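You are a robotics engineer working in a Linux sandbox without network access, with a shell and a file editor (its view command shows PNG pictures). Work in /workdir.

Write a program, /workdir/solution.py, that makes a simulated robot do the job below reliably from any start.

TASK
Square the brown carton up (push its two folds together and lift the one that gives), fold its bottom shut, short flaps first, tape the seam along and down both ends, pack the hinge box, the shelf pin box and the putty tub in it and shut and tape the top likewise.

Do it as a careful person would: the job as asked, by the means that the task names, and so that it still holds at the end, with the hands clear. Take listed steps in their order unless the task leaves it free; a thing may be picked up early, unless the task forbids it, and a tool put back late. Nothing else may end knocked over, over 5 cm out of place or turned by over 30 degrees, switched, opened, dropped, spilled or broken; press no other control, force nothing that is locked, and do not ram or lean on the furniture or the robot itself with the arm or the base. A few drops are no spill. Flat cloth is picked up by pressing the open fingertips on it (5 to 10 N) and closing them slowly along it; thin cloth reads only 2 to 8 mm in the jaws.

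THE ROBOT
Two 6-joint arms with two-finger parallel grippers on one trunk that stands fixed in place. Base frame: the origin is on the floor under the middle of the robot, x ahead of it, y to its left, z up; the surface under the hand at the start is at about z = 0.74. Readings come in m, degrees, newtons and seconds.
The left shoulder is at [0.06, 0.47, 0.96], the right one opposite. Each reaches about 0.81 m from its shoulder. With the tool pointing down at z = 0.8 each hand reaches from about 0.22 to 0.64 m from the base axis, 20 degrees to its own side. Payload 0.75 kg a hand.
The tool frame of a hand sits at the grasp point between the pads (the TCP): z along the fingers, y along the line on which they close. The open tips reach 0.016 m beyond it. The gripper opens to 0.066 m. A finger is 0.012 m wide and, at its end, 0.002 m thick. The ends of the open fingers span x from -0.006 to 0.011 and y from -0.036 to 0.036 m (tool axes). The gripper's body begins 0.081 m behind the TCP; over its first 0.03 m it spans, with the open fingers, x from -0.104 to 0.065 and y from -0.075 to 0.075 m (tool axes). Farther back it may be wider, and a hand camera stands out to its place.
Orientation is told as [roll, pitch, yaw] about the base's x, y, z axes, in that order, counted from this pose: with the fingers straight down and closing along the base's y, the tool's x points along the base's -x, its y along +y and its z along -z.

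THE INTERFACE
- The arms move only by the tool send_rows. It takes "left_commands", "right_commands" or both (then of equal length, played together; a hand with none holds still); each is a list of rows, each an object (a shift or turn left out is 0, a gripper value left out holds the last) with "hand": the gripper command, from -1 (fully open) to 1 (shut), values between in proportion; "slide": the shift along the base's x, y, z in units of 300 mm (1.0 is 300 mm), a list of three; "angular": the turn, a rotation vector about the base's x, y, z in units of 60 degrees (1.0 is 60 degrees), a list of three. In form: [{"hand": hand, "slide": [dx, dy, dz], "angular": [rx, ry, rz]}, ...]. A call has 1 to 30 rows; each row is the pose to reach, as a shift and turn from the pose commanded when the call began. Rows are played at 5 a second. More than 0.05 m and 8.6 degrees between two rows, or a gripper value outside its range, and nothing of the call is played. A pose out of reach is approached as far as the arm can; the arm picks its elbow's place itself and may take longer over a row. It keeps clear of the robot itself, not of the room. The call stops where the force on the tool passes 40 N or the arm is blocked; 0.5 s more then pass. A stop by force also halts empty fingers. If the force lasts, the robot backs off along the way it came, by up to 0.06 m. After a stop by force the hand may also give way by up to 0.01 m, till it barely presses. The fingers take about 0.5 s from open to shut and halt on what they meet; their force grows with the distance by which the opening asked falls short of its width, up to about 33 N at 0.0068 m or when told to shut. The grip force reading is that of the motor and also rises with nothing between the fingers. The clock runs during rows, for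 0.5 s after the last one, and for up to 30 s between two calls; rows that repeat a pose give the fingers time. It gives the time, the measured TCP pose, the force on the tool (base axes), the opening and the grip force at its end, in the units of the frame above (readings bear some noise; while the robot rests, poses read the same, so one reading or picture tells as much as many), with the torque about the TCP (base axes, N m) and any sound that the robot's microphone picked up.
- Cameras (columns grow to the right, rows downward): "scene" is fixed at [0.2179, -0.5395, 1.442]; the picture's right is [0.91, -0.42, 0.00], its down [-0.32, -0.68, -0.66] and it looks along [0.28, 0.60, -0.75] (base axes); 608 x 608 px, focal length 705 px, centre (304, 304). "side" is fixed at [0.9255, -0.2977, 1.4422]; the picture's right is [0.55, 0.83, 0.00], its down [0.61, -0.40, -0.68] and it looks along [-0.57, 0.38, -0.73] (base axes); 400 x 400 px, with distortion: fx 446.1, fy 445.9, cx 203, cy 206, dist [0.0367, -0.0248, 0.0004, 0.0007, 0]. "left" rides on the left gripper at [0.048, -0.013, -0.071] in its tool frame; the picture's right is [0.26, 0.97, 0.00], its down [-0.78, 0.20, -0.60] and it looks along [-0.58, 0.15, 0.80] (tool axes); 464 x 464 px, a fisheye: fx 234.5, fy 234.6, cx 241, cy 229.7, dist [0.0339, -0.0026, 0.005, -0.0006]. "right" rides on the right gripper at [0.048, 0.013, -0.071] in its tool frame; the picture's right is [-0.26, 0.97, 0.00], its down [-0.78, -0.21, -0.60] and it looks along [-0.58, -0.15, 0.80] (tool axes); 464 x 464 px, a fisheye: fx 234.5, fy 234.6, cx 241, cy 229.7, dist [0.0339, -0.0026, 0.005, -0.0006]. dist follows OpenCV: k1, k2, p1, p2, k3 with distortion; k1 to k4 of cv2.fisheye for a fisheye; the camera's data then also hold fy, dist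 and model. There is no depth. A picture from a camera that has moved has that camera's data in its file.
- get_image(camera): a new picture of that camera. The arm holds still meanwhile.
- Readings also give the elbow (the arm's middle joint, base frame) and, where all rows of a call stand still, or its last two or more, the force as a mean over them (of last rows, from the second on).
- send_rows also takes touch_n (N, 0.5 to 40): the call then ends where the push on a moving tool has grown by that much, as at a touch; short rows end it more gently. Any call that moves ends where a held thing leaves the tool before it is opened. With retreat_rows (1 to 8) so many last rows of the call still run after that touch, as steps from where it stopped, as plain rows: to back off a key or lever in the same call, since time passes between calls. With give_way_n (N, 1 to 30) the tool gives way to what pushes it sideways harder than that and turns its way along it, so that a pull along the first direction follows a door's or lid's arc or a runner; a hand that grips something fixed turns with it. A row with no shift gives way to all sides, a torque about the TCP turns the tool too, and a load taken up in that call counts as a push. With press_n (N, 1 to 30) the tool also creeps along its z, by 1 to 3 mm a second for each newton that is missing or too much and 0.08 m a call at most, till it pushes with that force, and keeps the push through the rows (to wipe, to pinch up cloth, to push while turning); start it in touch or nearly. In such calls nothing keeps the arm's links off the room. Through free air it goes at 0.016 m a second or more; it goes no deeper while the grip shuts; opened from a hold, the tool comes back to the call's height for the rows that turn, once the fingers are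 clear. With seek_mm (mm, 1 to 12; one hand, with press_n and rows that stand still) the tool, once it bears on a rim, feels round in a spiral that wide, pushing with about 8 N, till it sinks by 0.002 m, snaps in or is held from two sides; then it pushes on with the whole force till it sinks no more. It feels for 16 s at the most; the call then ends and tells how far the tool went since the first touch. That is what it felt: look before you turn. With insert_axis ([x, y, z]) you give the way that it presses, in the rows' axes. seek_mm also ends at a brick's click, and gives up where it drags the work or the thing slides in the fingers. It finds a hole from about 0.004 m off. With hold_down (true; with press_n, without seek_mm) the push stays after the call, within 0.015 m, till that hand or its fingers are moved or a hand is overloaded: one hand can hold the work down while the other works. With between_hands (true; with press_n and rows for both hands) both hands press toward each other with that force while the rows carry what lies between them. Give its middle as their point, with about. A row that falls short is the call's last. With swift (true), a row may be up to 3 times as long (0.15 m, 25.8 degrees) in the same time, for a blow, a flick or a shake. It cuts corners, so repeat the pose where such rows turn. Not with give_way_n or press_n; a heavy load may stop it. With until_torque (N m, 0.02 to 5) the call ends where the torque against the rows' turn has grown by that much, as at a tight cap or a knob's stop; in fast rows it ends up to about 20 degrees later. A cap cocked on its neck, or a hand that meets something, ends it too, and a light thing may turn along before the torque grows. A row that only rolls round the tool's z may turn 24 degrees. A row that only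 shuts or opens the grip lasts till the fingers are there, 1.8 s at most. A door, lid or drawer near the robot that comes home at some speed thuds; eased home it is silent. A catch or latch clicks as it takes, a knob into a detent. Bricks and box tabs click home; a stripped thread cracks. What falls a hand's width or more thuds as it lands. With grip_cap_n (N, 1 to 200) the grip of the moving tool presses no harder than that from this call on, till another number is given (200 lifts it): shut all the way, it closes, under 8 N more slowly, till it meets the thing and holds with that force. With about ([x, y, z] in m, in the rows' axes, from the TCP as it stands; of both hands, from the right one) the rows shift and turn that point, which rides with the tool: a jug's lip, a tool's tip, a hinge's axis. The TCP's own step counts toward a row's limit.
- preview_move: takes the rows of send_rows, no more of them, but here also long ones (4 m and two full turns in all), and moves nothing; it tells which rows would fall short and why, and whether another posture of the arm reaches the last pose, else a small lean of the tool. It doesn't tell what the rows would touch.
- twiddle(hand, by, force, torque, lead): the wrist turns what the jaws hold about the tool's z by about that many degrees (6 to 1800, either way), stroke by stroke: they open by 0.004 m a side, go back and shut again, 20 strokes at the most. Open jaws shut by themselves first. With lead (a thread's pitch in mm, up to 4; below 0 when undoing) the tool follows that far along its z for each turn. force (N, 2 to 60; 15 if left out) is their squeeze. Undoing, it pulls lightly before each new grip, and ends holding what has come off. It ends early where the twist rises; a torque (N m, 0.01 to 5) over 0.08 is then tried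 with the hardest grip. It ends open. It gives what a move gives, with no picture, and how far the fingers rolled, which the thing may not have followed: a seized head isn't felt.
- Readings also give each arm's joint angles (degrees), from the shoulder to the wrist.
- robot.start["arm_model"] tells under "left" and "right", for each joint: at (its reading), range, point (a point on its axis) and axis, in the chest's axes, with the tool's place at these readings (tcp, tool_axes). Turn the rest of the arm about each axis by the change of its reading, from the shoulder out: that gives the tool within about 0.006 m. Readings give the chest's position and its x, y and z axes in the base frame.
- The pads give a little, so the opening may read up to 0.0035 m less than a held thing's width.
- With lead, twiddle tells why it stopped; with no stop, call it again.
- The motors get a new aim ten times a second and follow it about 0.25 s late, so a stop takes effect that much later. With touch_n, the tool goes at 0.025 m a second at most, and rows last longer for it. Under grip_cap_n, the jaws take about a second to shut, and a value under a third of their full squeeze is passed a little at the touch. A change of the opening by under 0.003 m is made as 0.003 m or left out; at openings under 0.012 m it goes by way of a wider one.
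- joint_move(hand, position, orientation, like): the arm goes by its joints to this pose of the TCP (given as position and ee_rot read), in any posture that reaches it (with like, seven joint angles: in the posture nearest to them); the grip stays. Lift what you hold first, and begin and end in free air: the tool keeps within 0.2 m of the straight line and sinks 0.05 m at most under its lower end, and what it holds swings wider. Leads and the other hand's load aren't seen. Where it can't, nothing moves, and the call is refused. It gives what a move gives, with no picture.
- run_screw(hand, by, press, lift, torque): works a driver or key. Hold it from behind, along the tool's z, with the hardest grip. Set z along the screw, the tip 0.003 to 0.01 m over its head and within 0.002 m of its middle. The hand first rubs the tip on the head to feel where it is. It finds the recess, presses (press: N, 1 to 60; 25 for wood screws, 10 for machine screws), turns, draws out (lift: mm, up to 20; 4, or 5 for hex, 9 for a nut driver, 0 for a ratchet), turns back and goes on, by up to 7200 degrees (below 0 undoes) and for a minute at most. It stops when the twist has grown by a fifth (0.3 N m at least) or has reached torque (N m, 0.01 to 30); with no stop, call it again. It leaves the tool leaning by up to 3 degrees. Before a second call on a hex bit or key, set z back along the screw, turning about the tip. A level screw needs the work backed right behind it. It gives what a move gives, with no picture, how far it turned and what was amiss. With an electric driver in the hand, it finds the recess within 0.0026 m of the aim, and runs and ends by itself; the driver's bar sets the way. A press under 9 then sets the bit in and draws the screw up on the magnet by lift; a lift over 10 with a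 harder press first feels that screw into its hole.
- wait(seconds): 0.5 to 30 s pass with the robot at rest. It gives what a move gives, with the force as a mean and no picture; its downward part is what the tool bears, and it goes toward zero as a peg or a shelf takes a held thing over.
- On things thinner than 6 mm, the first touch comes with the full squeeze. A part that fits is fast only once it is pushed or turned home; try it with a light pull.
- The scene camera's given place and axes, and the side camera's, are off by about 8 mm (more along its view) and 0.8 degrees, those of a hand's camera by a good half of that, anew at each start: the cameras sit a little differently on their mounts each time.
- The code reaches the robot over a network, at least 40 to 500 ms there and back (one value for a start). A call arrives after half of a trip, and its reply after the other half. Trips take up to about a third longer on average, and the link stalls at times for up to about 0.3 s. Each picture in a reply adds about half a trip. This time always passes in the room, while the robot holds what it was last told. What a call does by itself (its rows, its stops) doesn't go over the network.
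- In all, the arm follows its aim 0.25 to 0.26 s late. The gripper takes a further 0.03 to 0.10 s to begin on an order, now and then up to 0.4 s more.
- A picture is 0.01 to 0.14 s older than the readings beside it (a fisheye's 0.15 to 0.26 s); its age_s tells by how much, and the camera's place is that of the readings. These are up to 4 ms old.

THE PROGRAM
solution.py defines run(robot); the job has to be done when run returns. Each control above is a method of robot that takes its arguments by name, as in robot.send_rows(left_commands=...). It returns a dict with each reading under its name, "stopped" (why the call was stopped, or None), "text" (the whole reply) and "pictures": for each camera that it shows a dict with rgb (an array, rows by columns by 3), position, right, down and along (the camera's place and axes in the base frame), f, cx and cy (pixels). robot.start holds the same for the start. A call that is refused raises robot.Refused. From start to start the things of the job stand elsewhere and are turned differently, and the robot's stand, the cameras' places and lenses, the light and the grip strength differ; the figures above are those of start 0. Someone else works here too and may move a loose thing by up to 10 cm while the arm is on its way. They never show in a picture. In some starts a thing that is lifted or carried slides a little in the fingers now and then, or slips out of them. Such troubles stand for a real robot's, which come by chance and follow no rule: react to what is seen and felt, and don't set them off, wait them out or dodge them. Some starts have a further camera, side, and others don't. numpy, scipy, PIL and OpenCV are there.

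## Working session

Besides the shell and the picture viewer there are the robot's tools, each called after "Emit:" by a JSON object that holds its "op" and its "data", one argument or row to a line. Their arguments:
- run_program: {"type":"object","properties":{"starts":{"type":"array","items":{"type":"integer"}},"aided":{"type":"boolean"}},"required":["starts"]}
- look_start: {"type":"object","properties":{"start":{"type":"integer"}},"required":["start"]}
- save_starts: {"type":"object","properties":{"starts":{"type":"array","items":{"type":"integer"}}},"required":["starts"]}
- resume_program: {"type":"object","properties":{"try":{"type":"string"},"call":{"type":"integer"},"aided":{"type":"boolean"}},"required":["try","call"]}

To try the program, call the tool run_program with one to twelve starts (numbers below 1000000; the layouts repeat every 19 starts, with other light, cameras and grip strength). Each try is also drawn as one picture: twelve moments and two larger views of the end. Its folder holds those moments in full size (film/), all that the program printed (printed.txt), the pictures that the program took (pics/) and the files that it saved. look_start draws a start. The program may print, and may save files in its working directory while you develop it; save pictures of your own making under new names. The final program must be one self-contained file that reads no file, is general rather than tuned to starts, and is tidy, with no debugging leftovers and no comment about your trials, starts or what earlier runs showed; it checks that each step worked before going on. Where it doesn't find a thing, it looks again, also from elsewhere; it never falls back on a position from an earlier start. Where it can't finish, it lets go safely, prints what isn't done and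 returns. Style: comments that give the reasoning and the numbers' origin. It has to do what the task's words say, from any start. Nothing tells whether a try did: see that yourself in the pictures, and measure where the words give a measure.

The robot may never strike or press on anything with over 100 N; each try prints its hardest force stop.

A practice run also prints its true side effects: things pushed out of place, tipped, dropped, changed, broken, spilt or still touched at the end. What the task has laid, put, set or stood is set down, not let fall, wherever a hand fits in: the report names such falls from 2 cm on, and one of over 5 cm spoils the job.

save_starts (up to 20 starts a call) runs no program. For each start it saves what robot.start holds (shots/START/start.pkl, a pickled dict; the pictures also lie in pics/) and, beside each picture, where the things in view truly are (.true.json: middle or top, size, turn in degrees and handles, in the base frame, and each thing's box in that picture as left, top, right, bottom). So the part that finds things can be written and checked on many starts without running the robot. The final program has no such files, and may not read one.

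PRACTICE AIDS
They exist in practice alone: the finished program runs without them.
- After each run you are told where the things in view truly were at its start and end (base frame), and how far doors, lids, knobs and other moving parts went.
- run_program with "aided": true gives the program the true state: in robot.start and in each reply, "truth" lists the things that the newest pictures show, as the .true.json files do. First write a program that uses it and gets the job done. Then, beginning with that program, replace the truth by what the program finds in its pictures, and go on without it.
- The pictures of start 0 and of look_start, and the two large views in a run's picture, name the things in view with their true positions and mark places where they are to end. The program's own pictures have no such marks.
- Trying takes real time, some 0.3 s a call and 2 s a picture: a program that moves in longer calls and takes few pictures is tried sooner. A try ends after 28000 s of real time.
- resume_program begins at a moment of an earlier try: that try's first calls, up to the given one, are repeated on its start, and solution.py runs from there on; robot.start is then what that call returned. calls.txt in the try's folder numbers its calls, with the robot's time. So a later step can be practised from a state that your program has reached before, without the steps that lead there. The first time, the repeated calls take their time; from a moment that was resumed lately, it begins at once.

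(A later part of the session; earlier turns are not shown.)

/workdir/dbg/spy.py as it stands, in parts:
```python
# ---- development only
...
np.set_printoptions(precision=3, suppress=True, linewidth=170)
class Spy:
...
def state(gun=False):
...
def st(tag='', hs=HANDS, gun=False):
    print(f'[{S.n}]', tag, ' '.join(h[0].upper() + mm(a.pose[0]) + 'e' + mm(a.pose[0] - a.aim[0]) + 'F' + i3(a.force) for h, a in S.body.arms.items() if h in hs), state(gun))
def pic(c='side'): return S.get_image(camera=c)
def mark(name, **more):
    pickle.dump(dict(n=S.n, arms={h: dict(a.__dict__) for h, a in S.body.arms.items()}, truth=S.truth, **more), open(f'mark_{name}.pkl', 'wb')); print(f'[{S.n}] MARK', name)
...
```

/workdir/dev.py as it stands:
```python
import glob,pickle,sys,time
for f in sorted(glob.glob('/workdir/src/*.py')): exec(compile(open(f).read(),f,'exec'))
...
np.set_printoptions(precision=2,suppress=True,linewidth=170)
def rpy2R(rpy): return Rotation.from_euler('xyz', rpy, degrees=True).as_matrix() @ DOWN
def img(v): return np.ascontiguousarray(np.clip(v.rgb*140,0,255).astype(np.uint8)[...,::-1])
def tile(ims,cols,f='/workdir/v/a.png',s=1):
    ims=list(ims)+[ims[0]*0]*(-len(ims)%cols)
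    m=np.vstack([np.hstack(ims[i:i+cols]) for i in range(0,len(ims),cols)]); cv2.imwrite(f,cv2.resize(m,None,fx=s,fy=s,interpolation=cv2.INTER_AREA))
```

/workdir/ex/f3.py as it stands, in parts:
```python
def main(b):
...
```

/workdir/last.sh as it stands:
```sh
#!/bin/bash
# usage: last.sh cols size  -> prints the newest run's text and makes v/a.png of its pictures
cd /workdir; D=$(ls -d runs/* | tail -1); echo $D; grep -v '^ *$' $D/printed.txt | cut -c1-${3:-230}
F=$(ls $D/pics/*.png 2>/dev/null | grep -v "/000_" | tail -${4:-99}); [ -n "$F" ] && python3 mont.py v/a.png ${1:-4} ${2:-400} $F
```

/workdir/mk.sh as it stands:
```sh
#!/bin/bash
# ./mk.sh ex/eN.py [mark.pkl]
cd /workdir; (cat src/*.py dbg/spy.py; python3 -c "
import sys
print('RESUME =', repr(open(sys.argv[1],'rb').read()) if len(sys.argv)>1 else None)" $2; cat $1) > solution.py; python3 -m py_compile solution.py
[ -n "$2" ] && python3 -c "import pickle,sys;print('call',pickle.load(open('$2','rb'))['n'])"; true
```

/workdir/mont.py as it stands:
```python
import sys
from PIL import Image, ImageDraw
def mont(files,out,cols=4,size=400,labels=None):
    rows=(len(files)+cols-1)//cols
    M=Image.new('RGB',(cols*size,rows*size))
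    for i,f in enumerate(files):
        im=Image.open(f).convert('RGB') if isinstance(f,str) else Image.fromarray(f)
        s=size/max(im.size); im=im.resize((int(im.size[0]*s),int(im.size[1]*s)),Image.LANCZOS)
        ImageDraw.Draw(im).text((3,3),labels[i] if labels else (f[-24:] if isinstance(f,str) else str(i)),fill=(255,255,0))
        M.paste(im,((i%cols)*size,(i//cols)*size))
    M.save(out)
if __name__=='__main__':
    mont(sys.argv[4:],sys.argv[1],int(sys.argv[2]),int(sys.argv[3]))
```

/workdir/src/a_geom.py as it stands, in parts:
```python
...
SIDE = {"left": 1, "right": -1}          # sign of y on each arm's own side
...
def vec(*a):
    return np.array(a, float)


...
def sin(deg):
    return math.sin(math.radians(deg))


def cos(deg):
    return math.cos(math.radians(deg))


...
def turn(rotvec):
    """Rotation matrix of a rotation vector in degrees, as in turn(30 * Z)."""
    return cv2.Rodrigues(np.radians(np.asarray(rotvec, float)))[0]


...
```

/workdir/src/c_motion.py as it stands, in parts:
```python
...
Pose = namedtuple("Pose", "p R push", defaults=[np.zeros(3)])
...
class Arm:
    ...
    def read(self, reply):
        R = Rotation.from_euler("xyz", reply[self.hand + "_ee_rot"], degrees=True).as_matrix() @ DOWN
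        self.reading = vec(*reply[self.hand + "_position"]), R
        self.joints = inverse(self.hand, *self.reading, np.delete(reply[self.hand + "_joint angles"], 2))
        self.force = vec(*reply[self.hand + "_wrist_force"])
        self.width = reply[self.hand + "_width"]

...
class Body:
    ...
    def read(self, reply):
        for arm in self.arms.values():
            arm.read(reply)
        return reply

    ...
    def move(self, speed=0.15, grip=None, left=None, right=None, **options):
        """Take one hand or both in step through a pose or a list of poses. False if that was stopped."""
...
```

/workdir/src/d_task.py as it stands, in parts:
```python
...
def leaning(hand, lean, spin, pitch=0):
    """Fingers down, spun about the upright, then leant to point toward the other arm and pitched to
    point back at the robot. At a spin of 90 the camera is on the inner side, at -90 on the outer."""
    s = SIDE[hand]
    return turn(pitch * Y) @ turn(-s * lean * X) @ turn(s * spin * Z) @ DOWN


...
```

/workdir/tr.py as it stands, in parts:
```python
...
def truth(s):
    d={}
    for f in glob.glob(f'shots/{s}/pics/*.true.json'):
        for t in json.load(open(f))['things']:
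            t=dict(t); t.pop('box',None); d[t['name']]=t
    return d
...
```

Emit:
{"op": "run_program", "data": {
  "starts": [0],
  "aided": true
}}

```text
start 0: the program crashed; ended at 62 s after 41 calls; force stops 0; side effects: return carton right is still touched; return carton back is still touched; return carton left is still touched; picture: runs/014_start0/film.png
truly, at the start (base frame, m): brown carton middle [0.38, -0.095, 0.742], turned 90.0 degrees; hinge box middle [0.45, 0.378, 0.77], turned -94.0 degrees; brown carton inside top [0.425, -0.095, 0.818], turned 90.0 degrees; shelf pin box middle [0.36, 0.38, 0.767], turned -86.0 degrees; putty tub middle [0.275, 0.381, 0.772], turned -91.0 degrees; brown carton front top flap middle [0.291, -0.095, 0.742], turned to 0.0 degrees (shut 90.0, open 0.0); brown carton back top flap middle [0.291, 0.055, 0.751], turned to 0.0 degrees (shut 90.0, open 0.0); brown carton left top flap middle [0.295, -0.13, 0.748], turned to 0.0 degrees (shut 90.0, open 0.0); brown carton back wall middle [0.38, 0.055, 0.751], turned to 178.0 degrees (shut 90.0, open 0.0); brown carton left wall middle [0.38, -0.13, 0.748], turned to 2.0 degrees (shut 90.0, open 0.0); returns board middle [0.365, 0.379, 0.746], turned -91.0 degrees; brown carton right top flap middle [0.295, 0.09, 0.744], turned to -0.0 degrees (shut 90.0, open 0.0); brown carton left bottom flap middle [0.465, -0.13, 0.748], turned to 0.0 degrees (shut 90.0, open 0.0); brown carton front bottom flap middle [0.469, -0.095, 0.742], turned to 0.0 degrees (shut 90.0, open 0.0); brown carton back bottom flap middle [0.469, 0.055, 0.751], turned to 0.0 degrees (shut 90.0, open 0.0); red tape gun middle [0.384, -0.331, 0.769], turned 11.0 degrees
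truly, at the end (base frame, m): brown carton middle [0.381, -0.074, 0.743], turned 90.0 degrees; hinge box middle [0.45, 0.378, 0.77], turned -94.0 degrees; brown carton inside top [0.426, -0.073, 0.82], turned 90.0 degrees; shelf pin box middle [0.36, 0.38, 0.767], turned -86.0 degrees; putty tub middle [0.275, 0.381, 0.772], turned -91.0 degrees; brown carton left wall middle [0.381, -0.163, 0.819], turned to 73.4 degrees (shut 90.0, open 0.0); brown carton right wall middle [0.381, 0.06, 0.815], turned to 73.4 degrees (shut 90.0, open 0.0); brown carton left top flap middle [0.296, -0.163, 0.819], turned to 0.0 degrees (shut 90.0, open 0.0); brown carton left bottom flap middle [0.466, -0.163, 0.819], turned to 0.0 degrees (shut 90.0, open 0.0); brown carton right top flap middle [0.296, 0.06, 0.815], turned to -0.0 degrees (shut 90.0, open 0.0); brown carton back wall middle [0.381, -0.029, 0.891], turned to 106.6 degrees (shut 90.0, open 0.0); brown carton right bottom flap middle [0.466, 0.06, 0.815], turned to -0.0 degrees (shut 90.0, open 0.0); red tape gun middle [0.384, -0.331, 0.769], turned 11.0 degrees; brown carton back top flap middle [0.292, -0.029, 0.891], turned to 0.0 degrees (shut 90.0, open 0.0); brown carton back bottom flap middle [0.47, -0.03, 0.89], turned to 0.0 degrees (shut 90.0, open 0.0); brown carton front top flap middle [0.292, -0.074, 0.744], turned to 0.0 degrees (shut 90.0, open 0.0)
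truly, parts that move: brown carton front top flap turns from 90 (shut) to 0 (open) degrees: 0 at the start, 0 to 0 on the way, 0 at the end; brown carton back top flap turns from 90 (shut) to 0 (open) degrees: 0 at the start, 0 to 0 on the way, 0 at the end; brown carton left top flap turns from 90 (shut) to 0 (open) degrees: 0 at the start, 0 to 0 on the way, 0 at the end; brown carton back wall turns from 90 (shut) to 0 (open) degrees: 178 at the start, 106.6 to 178 on the way, 106.6 at the end; brown carton left wall turns from 90 (shut) to 0 (open) degrees: 2 at the start, 2 to 73.4 on the way, 73.4 at the end; brown carton right top flap turns from 90 (shut) to 0 (open) degrees: -0 at the start, -0 to -0 on the way, -0 at the end; brown carton left bottom flap turns from 90 (shut) to 0 (open) degrees: 0 at the start, 0 to 0 on the way, 0 at the end; brown carton front bottom flap turns from 90 (shut) to 0 (open) degrees: 0 at the start, 0 to 0 on the way, 0 at the end

[27]  L(376 214 748)e(1 -0 -1)F(1 -1 0) R(374 -221 743)e(-1 0 -1)F(1 0 3) W=2 carton(380 -95 742) y90.0 t0
[28]  L(376 204 746)e(2 1 0)F(-3 3 2) R(376 -192 742)e(0 -3 1)F(0 -0 2) W=2 carton(380 -75 742) y90.0 t0
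[32]  L(375 202 746)e(1 -0 -0)F(-4 2 1) R(376 -188 742)e(1 1 -0)F(3 2 6) W=2 carton(380 -69 742) y90.0 t0
[33]  L(375 198 746)e(0 -1 -0)F(-4 28 3) R(376 -188 742)e(0 1 -0)F(-0 -24 7) W=2 carton(380 -71 742) y90.0 t0
[34] 5 L(376 197 752)e(1 -1 -2)F(-0 23 -5) R(376 -188 742)e(0 1 0)F(1 -22 5) W=4 carton(380 -71 742) y90.0 t0
[35] 8 L(378 196 761)e(3 -1 -1)F(1 22 -3) R(376 -188 742)e(0 1 0)F(1 -20 3) W=8 carton(380 -71 742) y90.0 t0
[36] 14 L(377 193 776)e(3 -1 -1)F(0 16 -4) R(376 -188 742)e(0 2 -0)F(-1 -16 5) W=14 carton(380 -71 742) y90.0 t0
[37] 25 L(377 184 805)e(2 -1 1)F(-1 10 -3) R(376 -188 741)e(0 2 -0)F(3 -6 8) W=25 carton(380 -71 742) y90.0 t0
[38] 45 L(375 155 847)e(0 -0 -0)F(0 4 -3) R(375 -189 742)e(-1 2 0)F(4 -1 5) W=45 carton(380 -71 742) y90.0 t0
[39] 60 L(375 125 871)e(-0 2 -0)F(-4 6 0) R(374 -190 742)e(-1 1 0)F(4 1 -2) W=59 carton(379 -71 743) y90.0 t0
[40] 75 L(375 90 885)e(1 3 -1)F(-4 6 -0) R(376 -192 742)e(1 -1 0)F(2 0 -2) W=73 carton(381 -74 743) y90.0 t1
Traceback (most recent call last):
  File "solution.py", line 507, in run
    try: main(b)
         ~~~~^^^
  File "solution.py", line 524, in main
    pic(); mark('a',flat=flat,A=A)
           ~~~~^^^^^^^^^^^^^^^^^^^
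  File "solution.py", line 499, in mark
    pickle.dump(dict(n=S.n, arms={h: dict(a.__dict__) for h, a in S.body.arms.items()}, truth=S.truth, **more), open(f'mark_{name}.pkl', 'wb')); print(f'[{S.n}] MARK', name)
    ~~~~~~~~~~~^^^^^^^^^^^^^^^^^^^^^^^^^^^^^^^^^^^^^^^^^^^^^^^^^^^^^^^^^^^^^^^^^^^^^^^^^^^^^^^^^^^^^^^^^^^^^^^^^^^^^^^^^^^^^^^^^^^^^^^^^^^^^^^^
_pickle.PicklingError: Can't pickle <class '<run_path>.Pose'>: import of module '<run_path>' failed

During handling of the above exception, another exception occurred:

Traceback (most recent call last):
  File "solution.py", line 509, in run
    pickle.dump(S.pics, open('pics.pkl', 'wb')); pickle.dump(S.calls, open('calls.pkl', 'wb')); print(' ' * 3000)
    ~~~~~~~~~~~^^^^^^^^^^^^^^^^^^^^^^^^^^^^^^^^
_pickle.PicklingError: Can't pickle <class '<run_path>.Pose'>: import of module '<run_path>' failed
```

```bash
cd /workdir && ./last.sh 3 400 230 3
```

```text
runs/014_start0
[ 0.375 -0.017  0.12 ]
[23]  L(375 213 750)e(0 -1 1)F(2 -1 2) R(375 -223 744)e(-1 -2 -0)F(-0 -0 2) W=2 carton(380 -95 742) y90.0 t0
[27]  L(376 214 748)e(1 -0 -1)F(1 -1 0) R(374 -221 743)e(-1 0 -1)F(1 0 3) W=2 carton(380 -95 742) y90.0 t0
[28]  L(376 204 746)e(2 1 0)F(-3 3 2) R(376 -192 742)e(0 -3 1)F(0 -0 2) W=2 carton(380 -75 742) y90.0 t0
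[32]  L(375 202 746)e(1 -0 -0)F(-4 2 1) R(376 -188 742)e(1 1 -0)F(3 2 6) W=2 carton(380 -69 742) y90.0 t0
[33]  L(375 198 746)e(0 -1 -0)F(-4 28 3) R(376 -188 742)e(0 1 -0)F(-0 -24 7) W=2 carton(380 -71 742) y90.0 t0
[34] 5 L(376 197 752)e(1 -1 -2)F(-0 23 -5) R(376 -188 742)e(0 1 0)F(1 -22 5) W=4 carton(380 -71 742) y90.0 t0
[35] 8 L(378 196 761)e(3 -1 -1)F(1 22 -3) R(376 -188 742)e(0 1 0)F(1 -20 3) W=8 carton(380 -71 742) y90.0 t0
[36] 14 L(377 193 776)e(3 -1 -1)F(0 16 -4) R(376 -188 742)e(0 2 -0)F(-1 -16 5) W=14 carton(380 -71 742) y90.0 t0
[37] 25 L(377 184 805)e(2 -1 1)F(-1 10 -3) R(376 -188 741)e(0 2 -0)F(3 -6 8) W=25 carton(380 -71 742) y90.0 t0
[38] 45 L(375 155 847)e(0 -0 -0)F(0 4 -3) R(375 -189 742)e(-1 2 0)F(4 -1 5) W=45 carton(380 -71 742) y90.0 t0
[39] 60 L(375 125 871)e(-0 2 -0)F(-4 6 0) R(374 -190 742)e(-1 1 0)F(4 1 -2) W=59 carton(379 -71 743) y90.0 t0
[40] 75 L(375 90 885)e(1 3 -1)F(-4 6 -0) R(376 -192 742)e(1 -1 0)F(2 0 -2) W=73 carton(381 -74 743) y90.0 t1
Traceback (most recent call last):
  File "solution.py", line 507, in run
    try: main(b)
         ~~~~^^^
  File "solution.py", line 524, in main
    pic(); mark('a',flat=flat,A=A)
           ~~~~^^^^^^^^^^^^^^^^^^^
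  File "solution.py", line 499, in mark
    pickle.dump(dict(n=S.n, arms={h: dict(a.__dict__) for h, a in S.body.arms.items()}, truth=S.truth, **more), open(f'mark_{name}.pkl', 'wb')); print(f'[{S.n}] MARK', name)
    ~~~~~~~~~~~^^^^^^^^^^^^^^^^^^^^^^^^^^^^^^^^^^^^^^^^^^^^^^^^^^^^^^^^^^^^^^^^^^^^^^^^^^^^^^^^^^^^^^^^^^^^^^^^^^^^^^^^^^^^^^^^^^^^^^^^^^^^^^^^
_pickle.PicklingError: Can't pickle <class '<run_path>.Pose'>: import of module '<run_path>' failed
During handling of the above exception, another exception occurred:
Traceback (most recent call last):
  File "solution.py", line 509, in run
    pickle.dump(S.pics, open('pics.pkl', 'wb')); pickle.dump(S.calls, open('calls.pkl', 'wb')); print(' ' * 3000)
    ~~~~~~~~~~~^^^^^^^^^^^^^^^^^^^^^^^^^^^^^^^^
_pickle.PicklingError: Can't pickle <class '<run_path>.Pose'>: import of module '<run_path>' failed
```

View /workdir/v/a.png

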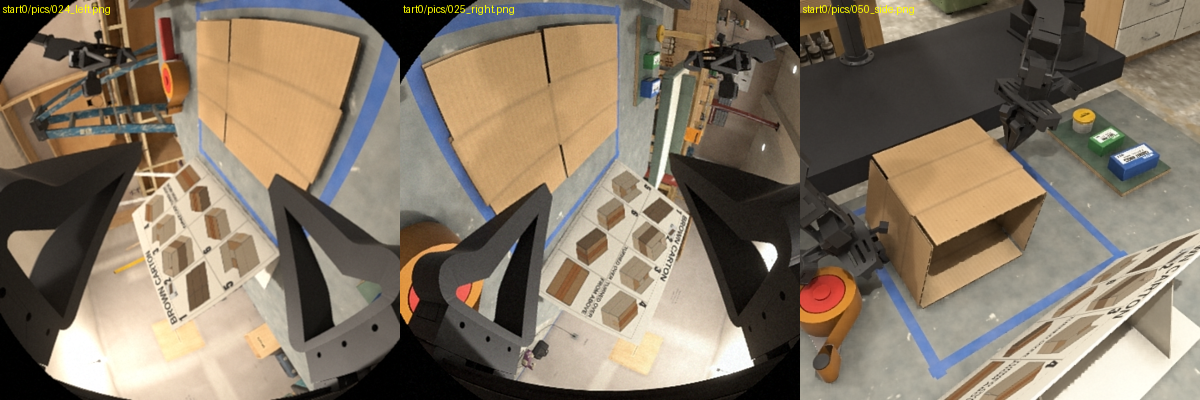

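```bash
cd /workdir && python3 - <<'E'
s=open('/workdir/dbg/spy.py').read()
s=s.replace("import pickle, time\n","import pickle, time, builtins, traceback\nfor _k, _v in list(globals().items()):\n    if isinstance(_v, type) and _v.__module__ == __name__: _v.__module__ = 'builtins'; setattr(builtins, _k, _v)\n")
s=s.replace("    try: main(b)\n","    try: main(b)\n    except Exception: print(traceback.format_exc()[-900:])\n")
open('/workdir/dbg/spy.py','w').write(s)
s=open('/workdir/dev.py').read()
s=s.replace("np.set_print","import builtins\nfor _k, _v in list(globals().items()):\n    if isinstance(_v, type) and _v.__module__ == __name__: _v.__module__ = 'builtins'; setattr(builtins, _k, _v)\nnp.set_print",1)
open('/workdir/dev.py','w').write(s)
E
./mk.sh ex/f3.py
```

```text
(no output)
```

Emit:
{"op": "run_program", "data": {
  "starts": [0],
  "aided": true
}}

```text
start 0: the program ran to its end; ended at 80 s after 51 calls; force stops 0; side effects: none; picture: runs/015_start0/film.png
truly, at the start (base frame, m): brown carton middle [0.38, -0.095, 0.742], turned 90.0 degrees; hinge box middle [0.45, 0.378, 0.77], turned -94.0 degrees; brown carton inside top [0.425, -0.095, 0.818], turned 90.0 degrees; shelf pin box middle [0.36, 0.38, 0.767], turned -86.0 degrees; putty tub middle [0.275, 0.381, 0.772], turned -91.0 degrees; brown carton front top flap middle [0.291, -0.095, 0.742], turned to 0.0 degrees (shut 90.0, open 0.0); brown carton back top flap middle [0.291, 0.055, 0.751], turned to 0.0 degrees (shut 90.0, open 0.0); brown carton left top flap middle [0.295, -0.13, 0.748], turned to 0.0 degrees (shut 90.0, open 0.0); brown carton back wall middle [0.38, 0.055, 0.751], turned to 178.0 degrees (shut 90.0, open 0.0); brown carton left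 wall middle [0.38, -0.13, 0.748], turned to 2.0 degrees (shut 90.0, open 0.0); returns board middle [0.365, 0.379, 0.746], turned -91.0 degrees; brown carton right top flap middle [0.295, 0.09, 0.744], turned to -0.0 degrees (shut 90.0, open 0.0); brown carton left bottom flap middle [0.465, -0.13, 0.748], turned to 0.0 degrees (shut 90.0, open 0.0); brown carton front bottom flap middle [0.469, -0.095, 0.742], turned to 0.0 degrees (shut 90.0, open 0.0); brown carton back bottom flap middle [0.469, 0.055, 0.751], turned to 0.0 degrees (shut 90.0, open 0.0); red tape gun middle [0.384, -0.331, 0.769], turned 11.0 degrees
truly, at the end (base frame, m): brown carton middle [0.382, -0.074, 0.742], turned 90.0 degrees; hinge box middle [0.45, 0.378, 0.77], turned -94.0 degrees; brown carton inside top [0.427, -0.074, 0.818], turned 90.0 degrees; shelf pin box middle [0.36, 0.38, 0.767], turned -86.0 degrees; putty tub middle [0.275, 0.381, 0.772], turned -91.0 degrees; red tape gun middle [0.384, -0.331, 0.769], turned 11.0 degrees; brown carton back wall middle [0.382, 0.008, 0.871], turned to 123.2 degrees (shut 90.0, open 0.0); brown carton right wall middle [0.382, 0.079, 0.805], turned to 56.8 degrees (shut 90.0, open 0.0); brown carton back top flap middle [0.293, 0.008, 0.871], turned to 0.0 degrees (shut 90.0, open 0.0); brown carton back bottom flap middle [0.471, 0.008, 0.871], turned to 0.0 degrees (shut 90.0, open 0.0); brown carton right top flap middle [0.297, 0.079, 0.805], turned to -0.0 degrees (shut 90.0, open 0.0); brown carton right bottom flap middle [0.467, 0.079, 0.805], turned to -0.0 degrees (shut 90.0, open 0.0); brown carton left wall middle [0.382, -0.144, 0.808], turned to 56.8 degrees (shut 90.0, open 0.0); brown carton left top flap middle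 [0.297, -0.144, 0.808], turned to 0.0 degrees (shut 90.0, open 0.0); brown carton left bottom flap middle [0.467, -0.144, 0.808], turned to 0.0 degrees (shut 90.0, open 0.0); brown carton front top flap middle [0.293, -0.074, 0.742], turned to 0.0 degrees (shut 90.0, open 0.0)
truly, parts that move: brown carton front top flap turns from 90 (shut) to 0 (open) degrees: 0 at the start, 0 to 0 on the way, 0 at the end; brown carton back top flap turns from 90 (shut) to 0 (open) degrees: 0 at the start, 0 to 0 on the way, 0 at the end; brown carton left top flap turns from 90 (shut) to 0 (open) degrees: 0 at the start, 0 to 0 on the way, 0 at the end; brown carton back wall turns from 90 (shut) to 0 (open) degrees: 178 at the start, 65.2 to 178 on the way, 123.2 at the end; brown carton left wall turns from 90 (shut) to 0 (open) degrees: 2 at the start, 2 to 114.8 on the way, 56.8 at the end; brown carton right top flap turns from 90 (shut) to 0 (open) degrees: -0 at the start, -0 to -0 on the way, -0 at the end; brown carton left bottom flap turns from 90 (shut) to 0 (open) degrees: 0 at the start, 0 to 0 on the way, 0 at the end; brown carton front bottom flap turns from 90 (shut) to 0 (open) degrees: 0 at the start, 0 to 0 on the way, 0 at the end
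```

```bash
cd /workdir && ./last.sh 3 400 230 3 | tail -16
```

```text
[33] 14 L(378 193 779)e(4 -1 2)F(1 15 -2) R(374 -188 741)e(-1 2 -0)F(2 -14 2) W=15 carton(383 -71 742) y90.0 t0
[34] 25 L(378 184 806)e(3 -1 1)F(-0 9 -2) R(374 -188 741)e(-2 2 -0)F(4 -6 3) W=25 carton(382 -71 742) y90.0 t0
[35] 45 L(376 155 847)e(1 0 0)F(2 3 -2) R(374 -188 741)e(-2 2 -0)F(5 1 1) W=45 carton(382 -70 742) y90.0 t0
[36] 60 L(375 124 873)e(-0 0 2)F(-5 8 1) R(375 -190 742)e(-0 1 0)F(3 -1 -3) W=59 carton(383 -72 744) y90.0 t1
[37] 75 L(376 90 885)e(1 3 -0)F(-5 6 -1) R(375 -192 742)e(-1 -1 -0)F(3 0 -3) W=73 carton(383 -74 743) y90.0 t1
[38] MARK a
[39]  L(376 64 891)e(1 2 0)F(-5 7 2) R(376 -191 745)e(1 -1 2)F(0 -2 14) W=85 carton(383 -73 745) y90.0 t2
[41]  L(376 55 891)e(1 1 1)F(-3 7 6) R(376 -249 827)e(0 -1 1)F(3 1 -4) W=87 carton(382 -74 742) y90.0 t0
[42]  L(376 54 891)e(1 1 1)F(-3 6 4) R(376 -318 853)e(1 -2 0)F(0 -0 2) W=87 carton(382 -74 742) y90.0 t0
[43] 95 L(376 36 892)e(1 1 1)F(-2 6 7) R(376 -317 853)e(0 -2 0)F(1 0 2) W=94 carton(382 -74 742) y90.0 t0
[44] 105 L(376 9 888)e(1 -1 2)F(-3 6 6) R(376 -317 853)e(-0 -1 0)F(0 -1 2) W=104 carton(382 -74 742) y90.0 t0
[45] 115 L(376 -17 879)e(1 -2 3)F(-3 4 6) R(375 -317 853)e(-0 -1 0)F(0 -0 2) W=115 carton(382 -74 742) y90.0 t0
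[47] 105 L(376 8 888)e(1 -2 2)F(6 -7 4) R(375 -317 853)e(-1 -1 -0)F(-0 -0 1) W=105 carton(382 -74 742) y90.0 t0
[48] 95 L(376 35 892)e(1 -0 1)F(6 -5 4) R(375 -317 853)e(-1 -1 -0)F(-0 0 1) W=94 carton(382 -74 742) y90.0 t0
[49]  L(376 130 945)e(2 2 -2)F(5 -5 -0) R(375 -317 853)e(-1 -1 -0)F(-1 -0 1) W=57 carton(382 -74 742) y90.0 t0
[50]   W=57 carton(382 -74 742) y90.0 t0 pe gun(384 -331 769) y11.0 t0
```

View /workdir/v/a.png

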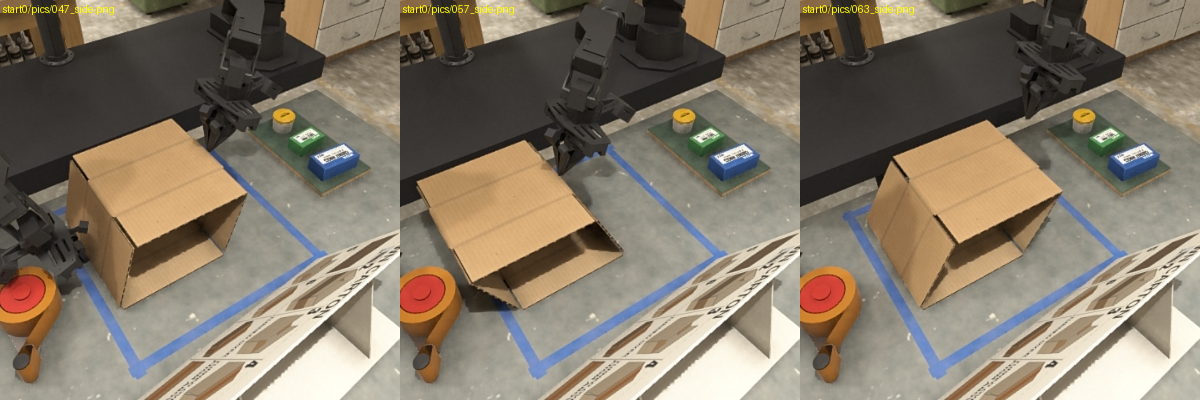

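```bash
cd /workdir && cat > ex/f4.py <<'E'
def W():
    t=S.truth['back wall']; return 180-t['now']
def main(b):
    flat=M['flat']; A=M['A']
    c=vec(flat[0],flat[1],0); Rz=turn(flat[2]*Z)
    def P(h,y,z,t=17,f=0,fz=0):
        R=Rz@leaning(h,t,90); return Pose(c+Rz@vec(0,y,z)-0.009*R[:,0],R,Rz@vec(0,-SIDE[h]*f,fz))
    def L(th,f,fz=0): return P('left',A+.22+.15*cos(th),.7435+.15*sin(th),17,f,fz)
    b.move(left=L(60,3),right=P('right',A-.003,.746,17,3)); A=-.04
    b.move(left=L(60,3),right=P('right',A-.003,.746,28,3),speed=.06); st()
    b.move(left=L(80,2,-2),right=P('right',A-.003,.747,30,2),speed=.04); st()
    b.move(left=L(82,2,-5)); b.move(right=[P('right',A-.06,.83,28),P('right',A-.2,.88,50)]); st()
    now=82
    for peak,hold in ((115,0),(115,10),(130,0),(145,0),(145,10),(155,0),(165,0)):
        b.move(left=[L(t,1,-5 if t<130 else -3) for t in np.linspace(now,peak,8)],speed=.06); st(peak,('left',))
        if hold: S.wait(seconds=hold)
        now=55 if peak<140 else 70
        b.move(left=[L(t,0,0) for t in np.linspace(peak,now,12)],speed=.06); a=W(); S.wait(seconds=5); print('rest',a,W(),state())
        if W()>85: break
    b.move(left=P('left',A+.3,.95)); st(); pic(); mark('b')
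E
./mk.sh ex/f4.py runs/015_start0/mark_a.pkl
```

```text
Traceback (most recent call last):
  File "<string>", line 1, in <module>
    import pickle,sys;print('call',pickle.load(open('runs/015_start0/mark_a.pkl','rb'))['n'])
                                   ~~~~~~~~~~~^^^^^^^^^^^^^^^^^^^^^^^^^^^^^^^^^^^^^^^^^
AttributeError: Can't get attribute 'Pose' on <module 'builtins' (built-in)>
```

Emit:
{"op": "resume_program", "data": {
  "try": "015_start0",
  "call": 38,
  "aided": true
}}

```text
start 0: the program ran to its end; ended at 204 s after 30 calls; force stops 0; side effects: none; picture: runs/016_start0/film.png
truly, at the start (base frame, m): brown carton middle [0.38, -0.095, 0.742], turned 90.0 degrees; hinge box middle [0.45, 0.378, 0.77], turned -94.0 degrees; brown carton inside top [0.425, -0.095, 0.818], turned 90.0 degrees; shelf pin box middle [0.36, 0.38, 0.767], turned -86.0 degrees; putty tub middle [0.275, 0.381, 0.772], turned -91.0 degrees; brown carton front top flap middle [0.291, -0.095, 0.742], turned to 0.0 degrees (shut 90.0, open 0.0); brown carton back top flap middle [0.291, 0.055, 0.751], turned to 0.0 degrees (shut 90.0, open 0.0); brown carton left top flap middle [0.295, -0.13, 0.748], turned to 0.0 degrees (shut 90.0, open 0.0); brown carton back wall middle [0.38, 0.055, 0.751], turned to 178.0 degrees (shut 90.0, open 0.0); brown carton left wall middle [0.38, -0.13, 0.748], turned to 2.0 degrees (shut 90.0, open 0.0); returns board middle [0.365, 0.379, 0.746], turned -91.0 degrees; brown carton right top flap middle [0.295, 0.09, 0.744], turned to -0.0 degrees (shut 90.0, open 0.0); brown carton left bottom flap middle [0.465, -0.13, 0.748], turned to 0.0 degrees (shut 90.0, open 0.0); brown carton front bottom flap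 middle [0.469, -0.095, 0.742], turned to 0.0 degrees (shut 90.0, open 0.0); brown carton back bottom flap middle [0.469, 0.055, 0.751], turned to 0.0 degrees (shut 90.0, open 0.0); red tape gun middle [0.384, -0.331, 0.769], turned 11.0 degrees
truly, at the end (base frame, m): brown carton middle [0.383, -0.03, 0.742], turned 91.0 degrees; hinge box middle [0.45, 0.378, 0.77], turned -94.0 degrees; brown carton inside top [0.428, -0.029, 0.818], turned 91.0 degrees; shelf pin box middle [0.36, 0.38, 0.767], turned -86.0 degrees; putty tub middle [0.275, 0.381, 0.772], turned -91.0 degrees; red tape gun middle [0.384, -0.331, 0.769], turned 11.0 degrees; brown carton back wall middle [0.38, 0.117, 0.774], turned to 169.2 degrees (shut 90.0, open 0.0); brown carton right bottom flap middle [0.464, 0.156, 0.756], turned to -0.0 degrees (shut 90.0, open 0.0); brown carton left wall middle [0.384, -0.067, 0.76], turned to 10.8 degrees (shut 90.0, open 0.0); brown carton right top flap middle [0.294, 0.152, 0.756], turned to -0.0 degrees (shut 90.0, open 0.0); brown carton back bottom flap middle [0.469, 0.119, 0.774], turned to 0.0 degrees (shut 90.0, open 0.0); brown carton back top flap middle [0.291, 0.115, 0.774], turned to 0.0 degrees (shut 90.0, open 0.0); returns board middle [0.365, 0.379, 0.746], turned -91.0 degrees; brown carton left top flap middle [0.299, -0.069, 0.76], turned to -0.0 degrees (shut 90.0, open 0.0); brown carton left bottom flap middle [0.469, -0.065, 0.76], turned to -0.0 degrees (shut 90.0, open 0.0); brown carton front top flap middle [0.294, -0.032, 0.742], turned to 0.0 degrees (shut 90.0, open 0.0)
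truly, parts that move: brown carton front top flap turns from 90 (shut) to 0 (open) degrees: 0 at the start, 0 to 0 on the way, 0 at the end; brown carton back top flap turns from 90 (shut) to 0 (open) degrees: 0 at the start, 0 to 0 on the way, 0 at the end; brown carton left top flap turns from 90 (shut) to 0 (open) degrees: 0 at the start, 0 to 0 on the way, -0 at the end; brown carton back wall turns from 90 (shut) to 0 (open) degrees: 178 at the start, 99 to 178 on the way, 169.2 at the end; brown carton left wall turns from 90 (shut) to 0 (open) degrees: 2 at the start, 2 to 81 on the way, 10.8 at the end; brown carton right top flap turns from 90 (shut) to 0 (open) degrees: -0 at the start, -0 to -0 on the way, -0 at the end; brown carton left bottom flap turns from 90 (shut) to 0 (open) degrees: 0 at the start, 0 to 0 on the way, -0 at the end; brown carton front bottom flap turns from 90 (shut) to 0 (open) degrees: 0 at the start, 0 to 0 on the way, 0 at the end
```

```bash
cd /workdir && ./last.sh 3 400 230 3 | tail -26
```

```text
runs/016_start0
[40]  L(375 242 873)e(0 -5 2)F(5 -1 -1) R(374 -67 744)e(-2 1 2)F(-3 -4 2) W=62 carton(383 50 744) y90.0 t1
[41]  L(375 200 888)e(-0 2 -0)F(-5 5 2) R(375 -68 743)e(-1 -0 0)F(2 -2 0) W=79 carton(383 49 744) y90.0 t1
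[43]  L(372 191 887)e(-3 -2 -3)F(-3 1 1) R(378 -263 874)e(3 -0 1)F(5 1 -3) W=28 carton(383 -10 742) y91.0 t0
[44] 115 L(372 110 871)e(-3 2 -6)F(-4 4 0) W=28 carton(383 -10 742) y91.0 t0
rest 28.5 28.5 W=28 carton(383 -10 742) y91.0 t0
[47] 115 L(372 110 871)e(-2 2 -5)F(-4 4 1) W=28 carton(383 -10 742) y91.0 t0
rest 28.5 28.5 W=28 carton(383 -10 742) y91.0 t0
[51] 130 L(373 76 854)e(-2 1 -2)F(-5 4 -0) W=28 carton(383 -10 742) y91.0 t0
rest 28.5 28.5 W=28 carton(383 -10 742) y91.0 t0
[54] 145 L(371 52 823)e(-4 3 -4)F(-4 5 1) W=28 carton(383 -10 742) y91.0 t0
rest 28.5 28.5 W=28 carton(383 -10 742) y91.0 t0
[57] 145 L(372 47 822)e(-3 -1 -5)F(-3 5 2) W=28 carton(383 -10 742) y91.0 t0
rest 28.5 28.5 W=28 carton(383 -10 742) y91.0 t0
[61] 155 L(371 35 801)e(-4 -0 -4)F(-4 6 1) W=20 carton(383 -18 742) y91.0 t0
rest 20.30000000000001 20.30000000000001 W=20 carton(383 -18 742) y91.0 t0
[64] 165 L(372 29 776)e(-3 2 -4)F(-4 5 1) W=10 carton(383 -30 742) y91.0 t0
rest 10.800000000000011 10.800000000000011 W=11 carton(383 -30 742) y91.0 t0
[67]  L(375 250 949)e(0 -1 1)F(-0 -0 -3) R(376 -262 879)e(1 0 6)F(-0 -1 0) W=11 carton(383 -30 742) y91.0 t0
[68] MARK b
```

```bash
cd /workdir && sed -i 's/python3 -c "import pickle,sys;print/python3 -c "from dev import *;print/' mk.sh && sed -i "s/left=L(80,2,-2),right=P('right',A-.003,.747,30,2)/left=L(88,2,-4),right=P('right',A-.003,.749,38,1)/; s/b.move(left=L(82,2,-5))/b.move(left=L(90,2,-12))/; s/now=82/now=90/; s/-5 if t<130 else -3/-10 if t<115 else -5/" ex/f4.py && ./mk.sh ex/f4.py runs/015_start0/mark_a.pkl
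```

```text
call 38
```

Emit:
{"op": "resume_program", "data": {
  "try": "015_start0",
  "call": 38,
  "aided": true
}}

```text
start 0: the program ran to its end; ended at 203 s after 30 calls; force stops 0; side effects: none; picture: runs/017_start0/film.png
truly, at the start (base frame, m): brown carton middle [0.38, -0.095, 0.742], turned 90.0 degrees; hinge box middle [0.45, 0.378, 0.77], turned -94.0 degrees; brown carton inside top [0.425, -0.095, 0.818], turned 90.0 degrees; shelf pin box middle [0.36, 0.38, 0.767], turned -86.0 degrees; putty tub middle [0.275, 0.381, 0.772], turned -91.0 degrees; brown carton front top flap middle [0.291, -0.095, 0.742], turned to 0.0 degrees (shut 90.0, open 0.0); brown carton back top flap middle [0.291, 0.055, 0.751], turned to 0.0 degrees (shut 90.0, open 0.0); brown carton left top flap middle [0.295, -0.13, 0.748], turned to 0.0 degrees (shut 90.0, open 0.0); brown carton back wall middle [0.38, 0.055, 0.751], turned to 178.0 degrees (shut 90.0, open 0.0); brown carton left wall middle [0.38, -0.13, 0.748], turned to 2.0 degrees (shut 90.0, open 0.0); returns board middle [0.365, 0.379, 0.746], turned -91.0 degrees; brown carton right top flap middle [0.295, 0.09, 0.744], turned to -0.0 degrees (shut 90.0, open 0.0); brown carton left bottom flap middle [0.465, -0.13, 0.748], turned to 0.0 degrees (shut 90.0, open 0.0); brown carton front bottom flap middle [0.469, -0.095, 0.742], turned to 0.0 degrees (shut 90.0, open 0.0); brown carton back bottom flap middle [0.469, 0.055, 0.751], turned to 0.0 degrees (shut 90.0, open 0.0); red tape gun middle [0.384, -0.331, 0.769], turned 11.0 degrees
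truly, at the end (base frame, m): brown carton middle [0.39, -0.072, 0.742], turned 92.0 degrees; hinge box middle [0.45, 0.378, 0.77], turned -94.0 degrees; brown carton inside top [0.435, -0.071, 0.818], turned 92.0 degrees; shelf pin box middle [0.36, 0.38, 0.767], turned -86.0 degrees; putty tub middle [0.275, 0.381, 0.772], turned -91.0 degrees; red tape gun middle [0.384, -0.331, 0.769], turned 11.0 degrees; brown carton left wall middle [0.391, -0.113, 0.772], turned to 20.5 degrees (shut 90.0, open 0.0); brown carton left top flap middle [0.306, -0.115, 0.772], turned to 0.0 degrees (shut 90.0, open 0.0); brown carton left bottom flap middle [0.476, -0.11, 0.772], turned to 0.0 degrees (shut 90.0, open 0.0); brown carton right wall middle [0.384, 0.109, 0.768], turned to 20.5 degrees (shut 90.0, open 0.0); brown carton back wall middle [0.385, 0.068, 0.798], turned to 159.5 degrees (shut 90.0, open 0.0); returns board middle [0.365, 0.379, 0.746], turned -91.0 degrees; brown carton right bottom flap middle [0.469, 0.111, 0.768], turned to -0.0 degrees (shut 90.0, open 0.0); brown carton right top flap middle [0.299, 0.106, 0.768], turned to -0.0 degrees (shut 90.0, open 0.0); brown carton front top flap middle [0.301, -0.075, 0.742], turned to 0.0 degrees (shut 90.0, open 0.0); brown carton back bottom flap middle [0.474, 0.071, 0.798], turned to 0.0 degrees (shut 90.0, open 0.0)
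truly, parts that move: brown carton front top flap turns from 90 (shut) to 0 (open) degrees: 0 at the start, 0 to 0 on the way, 0 at the end; brown carton back top flap turns from 90 (shut) to 0 (open) degrees: 0 at the start, 0 to 0 on the way, 0 at the end; brown carton left top flap turns from 90 (shut) to 0 (open) degrees: 0 at the start, 0 to 0 on the way, 0 at the end; brown carton back wall turns from 90 (shut) to 0 (open) degrees: 178 at the start, 64.9 to 178 on the way, 159.5 at the end; brown carton left wall turns from 90 (shut) to 0 (open) degrees: 2 at the start, 2 to 115.1 on the way, 20.5 at the end; brown carton right top flap turns from 90 (shut) to 0 (open) degrees: -0 at the start, -0 to -0 on the way, -0 at the end; brown carton left bottom flap turns from 90 (shut) to 0 (open) degrees: 0 at the start, 0 to 0 on the way, 0 at the end; brown carton front bottom flap turns from 90 (shut) to 0 (open) degrees: 0 at the start, 0 to 0 on the way, 0 at the end
```

```bash
cd /workdir && ./last.sh 3 400 230 3 | tail -26
```

```text
runs/017_start0
[40]  L(375 242 873)e(0 -5 2)F(5 -1 -1) R(374 -67 744)e(-2 1 2)F(-3 -4 2) W=62 carton(383 50 744) y90.0 t1
[41]  L(375 179 892)e(0 2 1)F(-5 5 4) R(374 -69 743)e(-1 -1 -1)F(-0 -2 3) W=87 carton(383 49 744) y90.0 t1
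[43]  L(375 174 892)e(0 2 1)F(-2 3 15) R(378 -263 874)e(2 -0 1)F(5 1 -4) W=88 carton(383 48 742) y90.0 t0
[44] 115 L(375 105 879)e(0 -3 2)F(-2 2 7) W=115 carton(383 48 742) y90.0 t0
rest 53.900000000000006 53.7 W=54 carton(383 48 742) y90.0 t0
[47] 115 L(373 110 871)e(-2 2 -6)F(-5 4 0) W=54 carton(383 44 742) y90.0 t0
rest 53.7 53.7 W=54 carton(383 44 742) y90.0 t0
[51] 130 L(373 79 852)e(-2 4 -4)F(-5 5 0) W=44 carton(386 2 742) y90.0 t0
rest 43.400000000000006 43.400000000000006 W=43 carton(386 1 742) y90.0 t0
[54] 145 L(372 54 821)e(-3 6 -6)F(-3 5 2) W=29 carton(387 -28 742) y91.0 t0
rest 31.900000000000006 31.900000000000006 W=32 carton(387 -29 742) y91.0 t0
[57] 145 L(373 50 821)e(-2 1 -6)F(-4 6 2) W=29 carton(387 -35 742) y91.0 t0
rest 31.900000000000006 31.900000000000006 W=32 carton(387 -35 742) y91.0 t0
[61] 155 L(372 38 799)e(-3 2 -6)F(-4 5 3) W=20 carton(389 -53 742) y91.0 t0
rest 28.30000000000001 28.30000000000001 W=28 carton(389 -53 742) y91.0 t0
[64] 165 L(371 29 774)e(-5 2 -6)F(-4 6 2) W=10 carton(390 -72 742) y92.0 t0
rest 20.5 20.5 W=20 carton(390 -72 742) y92.0 t0
[67]  L(375 250 949)e(0 -2 2)F(-1 1 -3) R(377 -263 879)e(1 0 6)F(-0 0 0) W=20 carton(390 -72 742) y92.0 t0
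[68] MARK b
```

```bash
cd /workdir && cat > ex/f4.py <<'E'
def W():
    t=S.truth['back wall']; return round(180-t['now'],1)
def main(b):
    flat=M['flat']; A=M['A']
    c=vec(flat[0],flat[1],0); Rz=turn(flat[2]*Z)
    def P(h,y,z,t=17,f=0,fz=0):
        R=Rz@leaning(h,t,90); return Pose(c+Rz@vec(0,y,z)-0.009*R[:,0],R,Rz@vec(0,-SIDE[h]*f,fz))
    def L(th,f,fz=0): return P('left',A+.22+.15*cos(th),.7435+.15*sin(th),17,f,fz)
    b.move(left=L(60,3),right=P('right',A-.003,.746,17,3)); A=-.04
    b.move(left=L(60,3),right=P('right',A-.003,.746,28,3),speed=.06); st(); now=60
    for peak,hold in ((130,0),(130,20),(145,0),(155,0),(162,0),(170,0)):
        b.move(left=[L(t,2,-2) for t in np.linspace(now,88,4)],right=[P('right',A-.003,.749,38,1)]*4,speed=.04)
        b.move(left=L(90,2,-12)); b.move(right=[P('right',A-.06,.83,38),P('right',A-.2,.88,50)])
        b.move(left=[L(t,1,-10 if t<115 else -5) for t in np.linspace(90,peak,8)],speed=.06); st(peak,('left',))
        if hold: S.wait(seconds=hold)
        now=55 if peak<140 else 65
        b.move(left=[L(t,0,-3) for t in np.linspace(peak,now,12)],speed=.06); a=W(); S.wait(seconds=5); print('rest',a,W(),state())
        if W()>85: break
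        A=S.truth['brown carton']['centre'][1]-.11-flat[1]+.003
        b.move(right=[P('right',A-.06,.83,38),P('right',A-.01,.75,38)])
    b.move(left=P('left',A+.3,.95)); st(); pic(); mark('b')
E
./mk.sh ex/f4.py runs/015_start0/mark_a.pkl
```

```text
call 38
```

Emit:
{"op": "resume_program", "data": {
  "try": "015_start0",
  "call": 38,
  "aided": true
}}

```text
start 0: the program ran to its end; ended at 183 s after 32 calls; force stops 4, the hardest at 54 N; side effects: none; picture: runs/018_start0/film.png
truly, at the start (base frame, m): brown carton middle [0.38, -0.095, 0.742], turned 90.0 degrees; hinge box middle [0.45, 0.378, 0.77], turned -94.0 degrees; brown carton inside top [0.425, -0.095, 0.818], turned 90.0 degrees; shelf pin box middle [0.36, 0.38, 0.767], turned -86.0 degrees; putty tub middle [0.275, 0.381, 0.772], turned -91.0 degrees; brown carton front top flap middle [0.291, -0.095, 0.742], turned to 0.0 degrees (shut 90.0, open 0.0); brown carton back top flap middle [0.291, 0.055, 0.751], turned to 0.0 degrees (shut 90.0, open 0.0); brown carton left top flap middle [0.295, -0.13, 0.748], turned to 0.0 degrees (shut 90.0, open 0.0); brown carton back wall middle [0.38, 0.055, 0.751], turned to 178.0 degrees (shut 90.0, open 0.0); brown carton left wall middle [0.38, -0.13, 0.748], turned to 2.0 degrees (shut 90.0, open 0.0); returns board middle [0.365, 0.379, 0.746], turned -91.0 degrees; brown carton right top flap middle [0.295, 0.09, 0.744], turned to -0.0 degrees (shut 90.0, open 0.0); brown carton left bottom flap middle [0.465, -0.13, 0.748], turned to 0.0 degrees (shut 90.0, open 0.0); brown carton front bottom flap middle [0.469, -0.095, 0.742], turned to 0.0 degrees (shut 90.0, open 0.0); brown carton back bottom flap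 middle [0.469, 0.055, 0.751], turned to 0.0 degrees (shut 90.0, open 0.0); red tape gun middle [0.384, -0.331, 0.769], turned 11.0 degrees
truly, at the end (base frame, m): brown carton middle [0.374, -0.148, 0.742], turned 96.0 degrees; hinge box middle [0.45, 0.378, 0.77], turned -94.0 degrees; shelf pin box middle [0.36, 0.38, 0.767], turned -86.0 degrees; putty tub middle [0.275, 0.381, 0.772], turned -91.0 degrees; brown carton right wall middle [0.361, -0.033, 0.819], turned to 86.8 degrees (shut 90.0, open 0.0); red tape gun middle [0.411, -0.359, 0.769], turned 5.0 degrees; brown carton right bottom flap middle [0.446, -0.023, 0.818], turned to -0.0 degrees (shut 90.0, open 0.0); brown carton back wall middle [0.373, -0.14, 0.895], turned to 93.2 degrees (shut 90.0, open 0.0); brown carton right top flap middle [0.277, -0.043, 0.818], turned to -0.0 degrees (shut 90.0, open 0.0); brown carton back bottom flap middle [0.462, -0.13, 0.895], turned to 0.0 degrees (shut 90.0, open 0.0); brown carton back top flap middle [0.285, -0.15, 0.895], turned to 0.0 degrees (shut 90.0, open 0.0); brown carton left wall middle [0.386, -0.255, 0.819], turned to 86.8 degrees (shut 90.0, open 0.0); brown carton left top flap middle [0.302, -0.265, 0.819], turned to 0.0 degrees (shut 90.0, open 0.0); brown carton left bottom flap middle [0.471, -0.246, 0.819], turned to 0.0 degrees (shut 90.0, open 0.0); brown carton front bottom flap middle [0.462, -0.138, 0.742], turned to 0.1 degrees (shut 90.0, open 0.0); brown carton front top flap middle [0.286, -0.158, 0.742], turned to 0.0 degrees (shut 90.0, open 0.0)
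truly, parts that move: brown carton front top flap turns from 90 (shut) to 0 (open) degrees: 0 at the start, 0 to 0 on the way, 0 at the end; brown carton back top flap turns from 90 (shut) to 0 (open) degrees: 0 at the start, 0 to 0 on the way, 0 at the end; brown carton left top flap turns from 90 (shut) to 0 (open) degrees: 0 at the start, 0 to 0 on the way, 0 at the end; brown carton back wall turns from 90 (shut) to 0 (open) degrees: 178 at the start, 45 to 178 on the way, 93.2 at the end; brown carton left wall turns from 90 (shut) to 0 (open) degrees: 2 at the start, 2 to 135 on the way, 86.8 at the end; brown carton right top flap turns from 90 (shut) to 0 (open) degrees: -0 at the start, -0 to -0 on the way, -0 at the end; brown carton left bottom flap turns from 90 (shut) to 0 (open) degrees: 0 at the start, 0 to 0 on the way, 0 at the end; brown carton front bottom flap turns from 90 (shut) to 0 (open) degrees: 0 at the start, 0 to 0.1 on the way, 0.1 at the end
```

```bash
cd /workdir && ./last.sh 3 400 230 3 | tail -26
```

```text
runs/018_start0
[40]  L(375 242 873)e(1 -5 2)F(5 -1 -1) R(374 -67 745)e(-2 1 3)F(-4 -4 2) W=63 carton(383 50 744) y90.0 t1
[44] 130 L(372 72 855)e(-3 -3 -1)F(-4 2 6) W=132 carton(380 52 742) y90.0 t0
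rest 73.4 73.4 W=73 carton(380 54 742) y90.0 t0
[51] 130 L(372 83 850)e(-3 4 -6)F(-4 6 0) W=91 carton(382 -39 742) y91.0 t0
rest 73.4 73.4 W=73 carton(382 -41 742) y91.0 t0
[55] STOP stopped in row 7 (right hand): the force on the tool passed its limit at 48 N (the readings are from after the stop); the commanded pose is now the measured one
[56] STOP stopped in row 12 (right hand): the force on the tool passed its limit at 40 N (the readings are from after the stop); the commanded pose is now the measured one
[59] 145 L(374 -37 825)e(-1 6 -2)F(-5 9 2) W=97 carton(379 -151 742) y97.0 t0
rest 73.4 73.4 W=73 carton(379 -153 742) y97.0 t0
[62] STOP stopped in row 7 (right hand): the force on the tool passed its limit at 54 N (the readings are from after the stop); the commanded pose is now the measured one
[63] STOP stopped in row 13 (right hand): the force on the tool passed its limit at 41 N (the readings are from after the stop); the commanded pose is now the measured one
[66] 155 L(368 -126 849)e(-8 41 45)F(2 2 27) W=135 carton(364 -139 742) y102.0 t0
rest 86.8 86.8 W=87 carton(374 -148 742) y96.0 t0
[69]  L(376 46 961)e(1 -3 14)F(-1 -1 -4) R(382 -469 877)e(6 -3 4)F(-1 1 -0) W=87 carton(374 -148 742) y96.0 t0
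[70] MARK b
```

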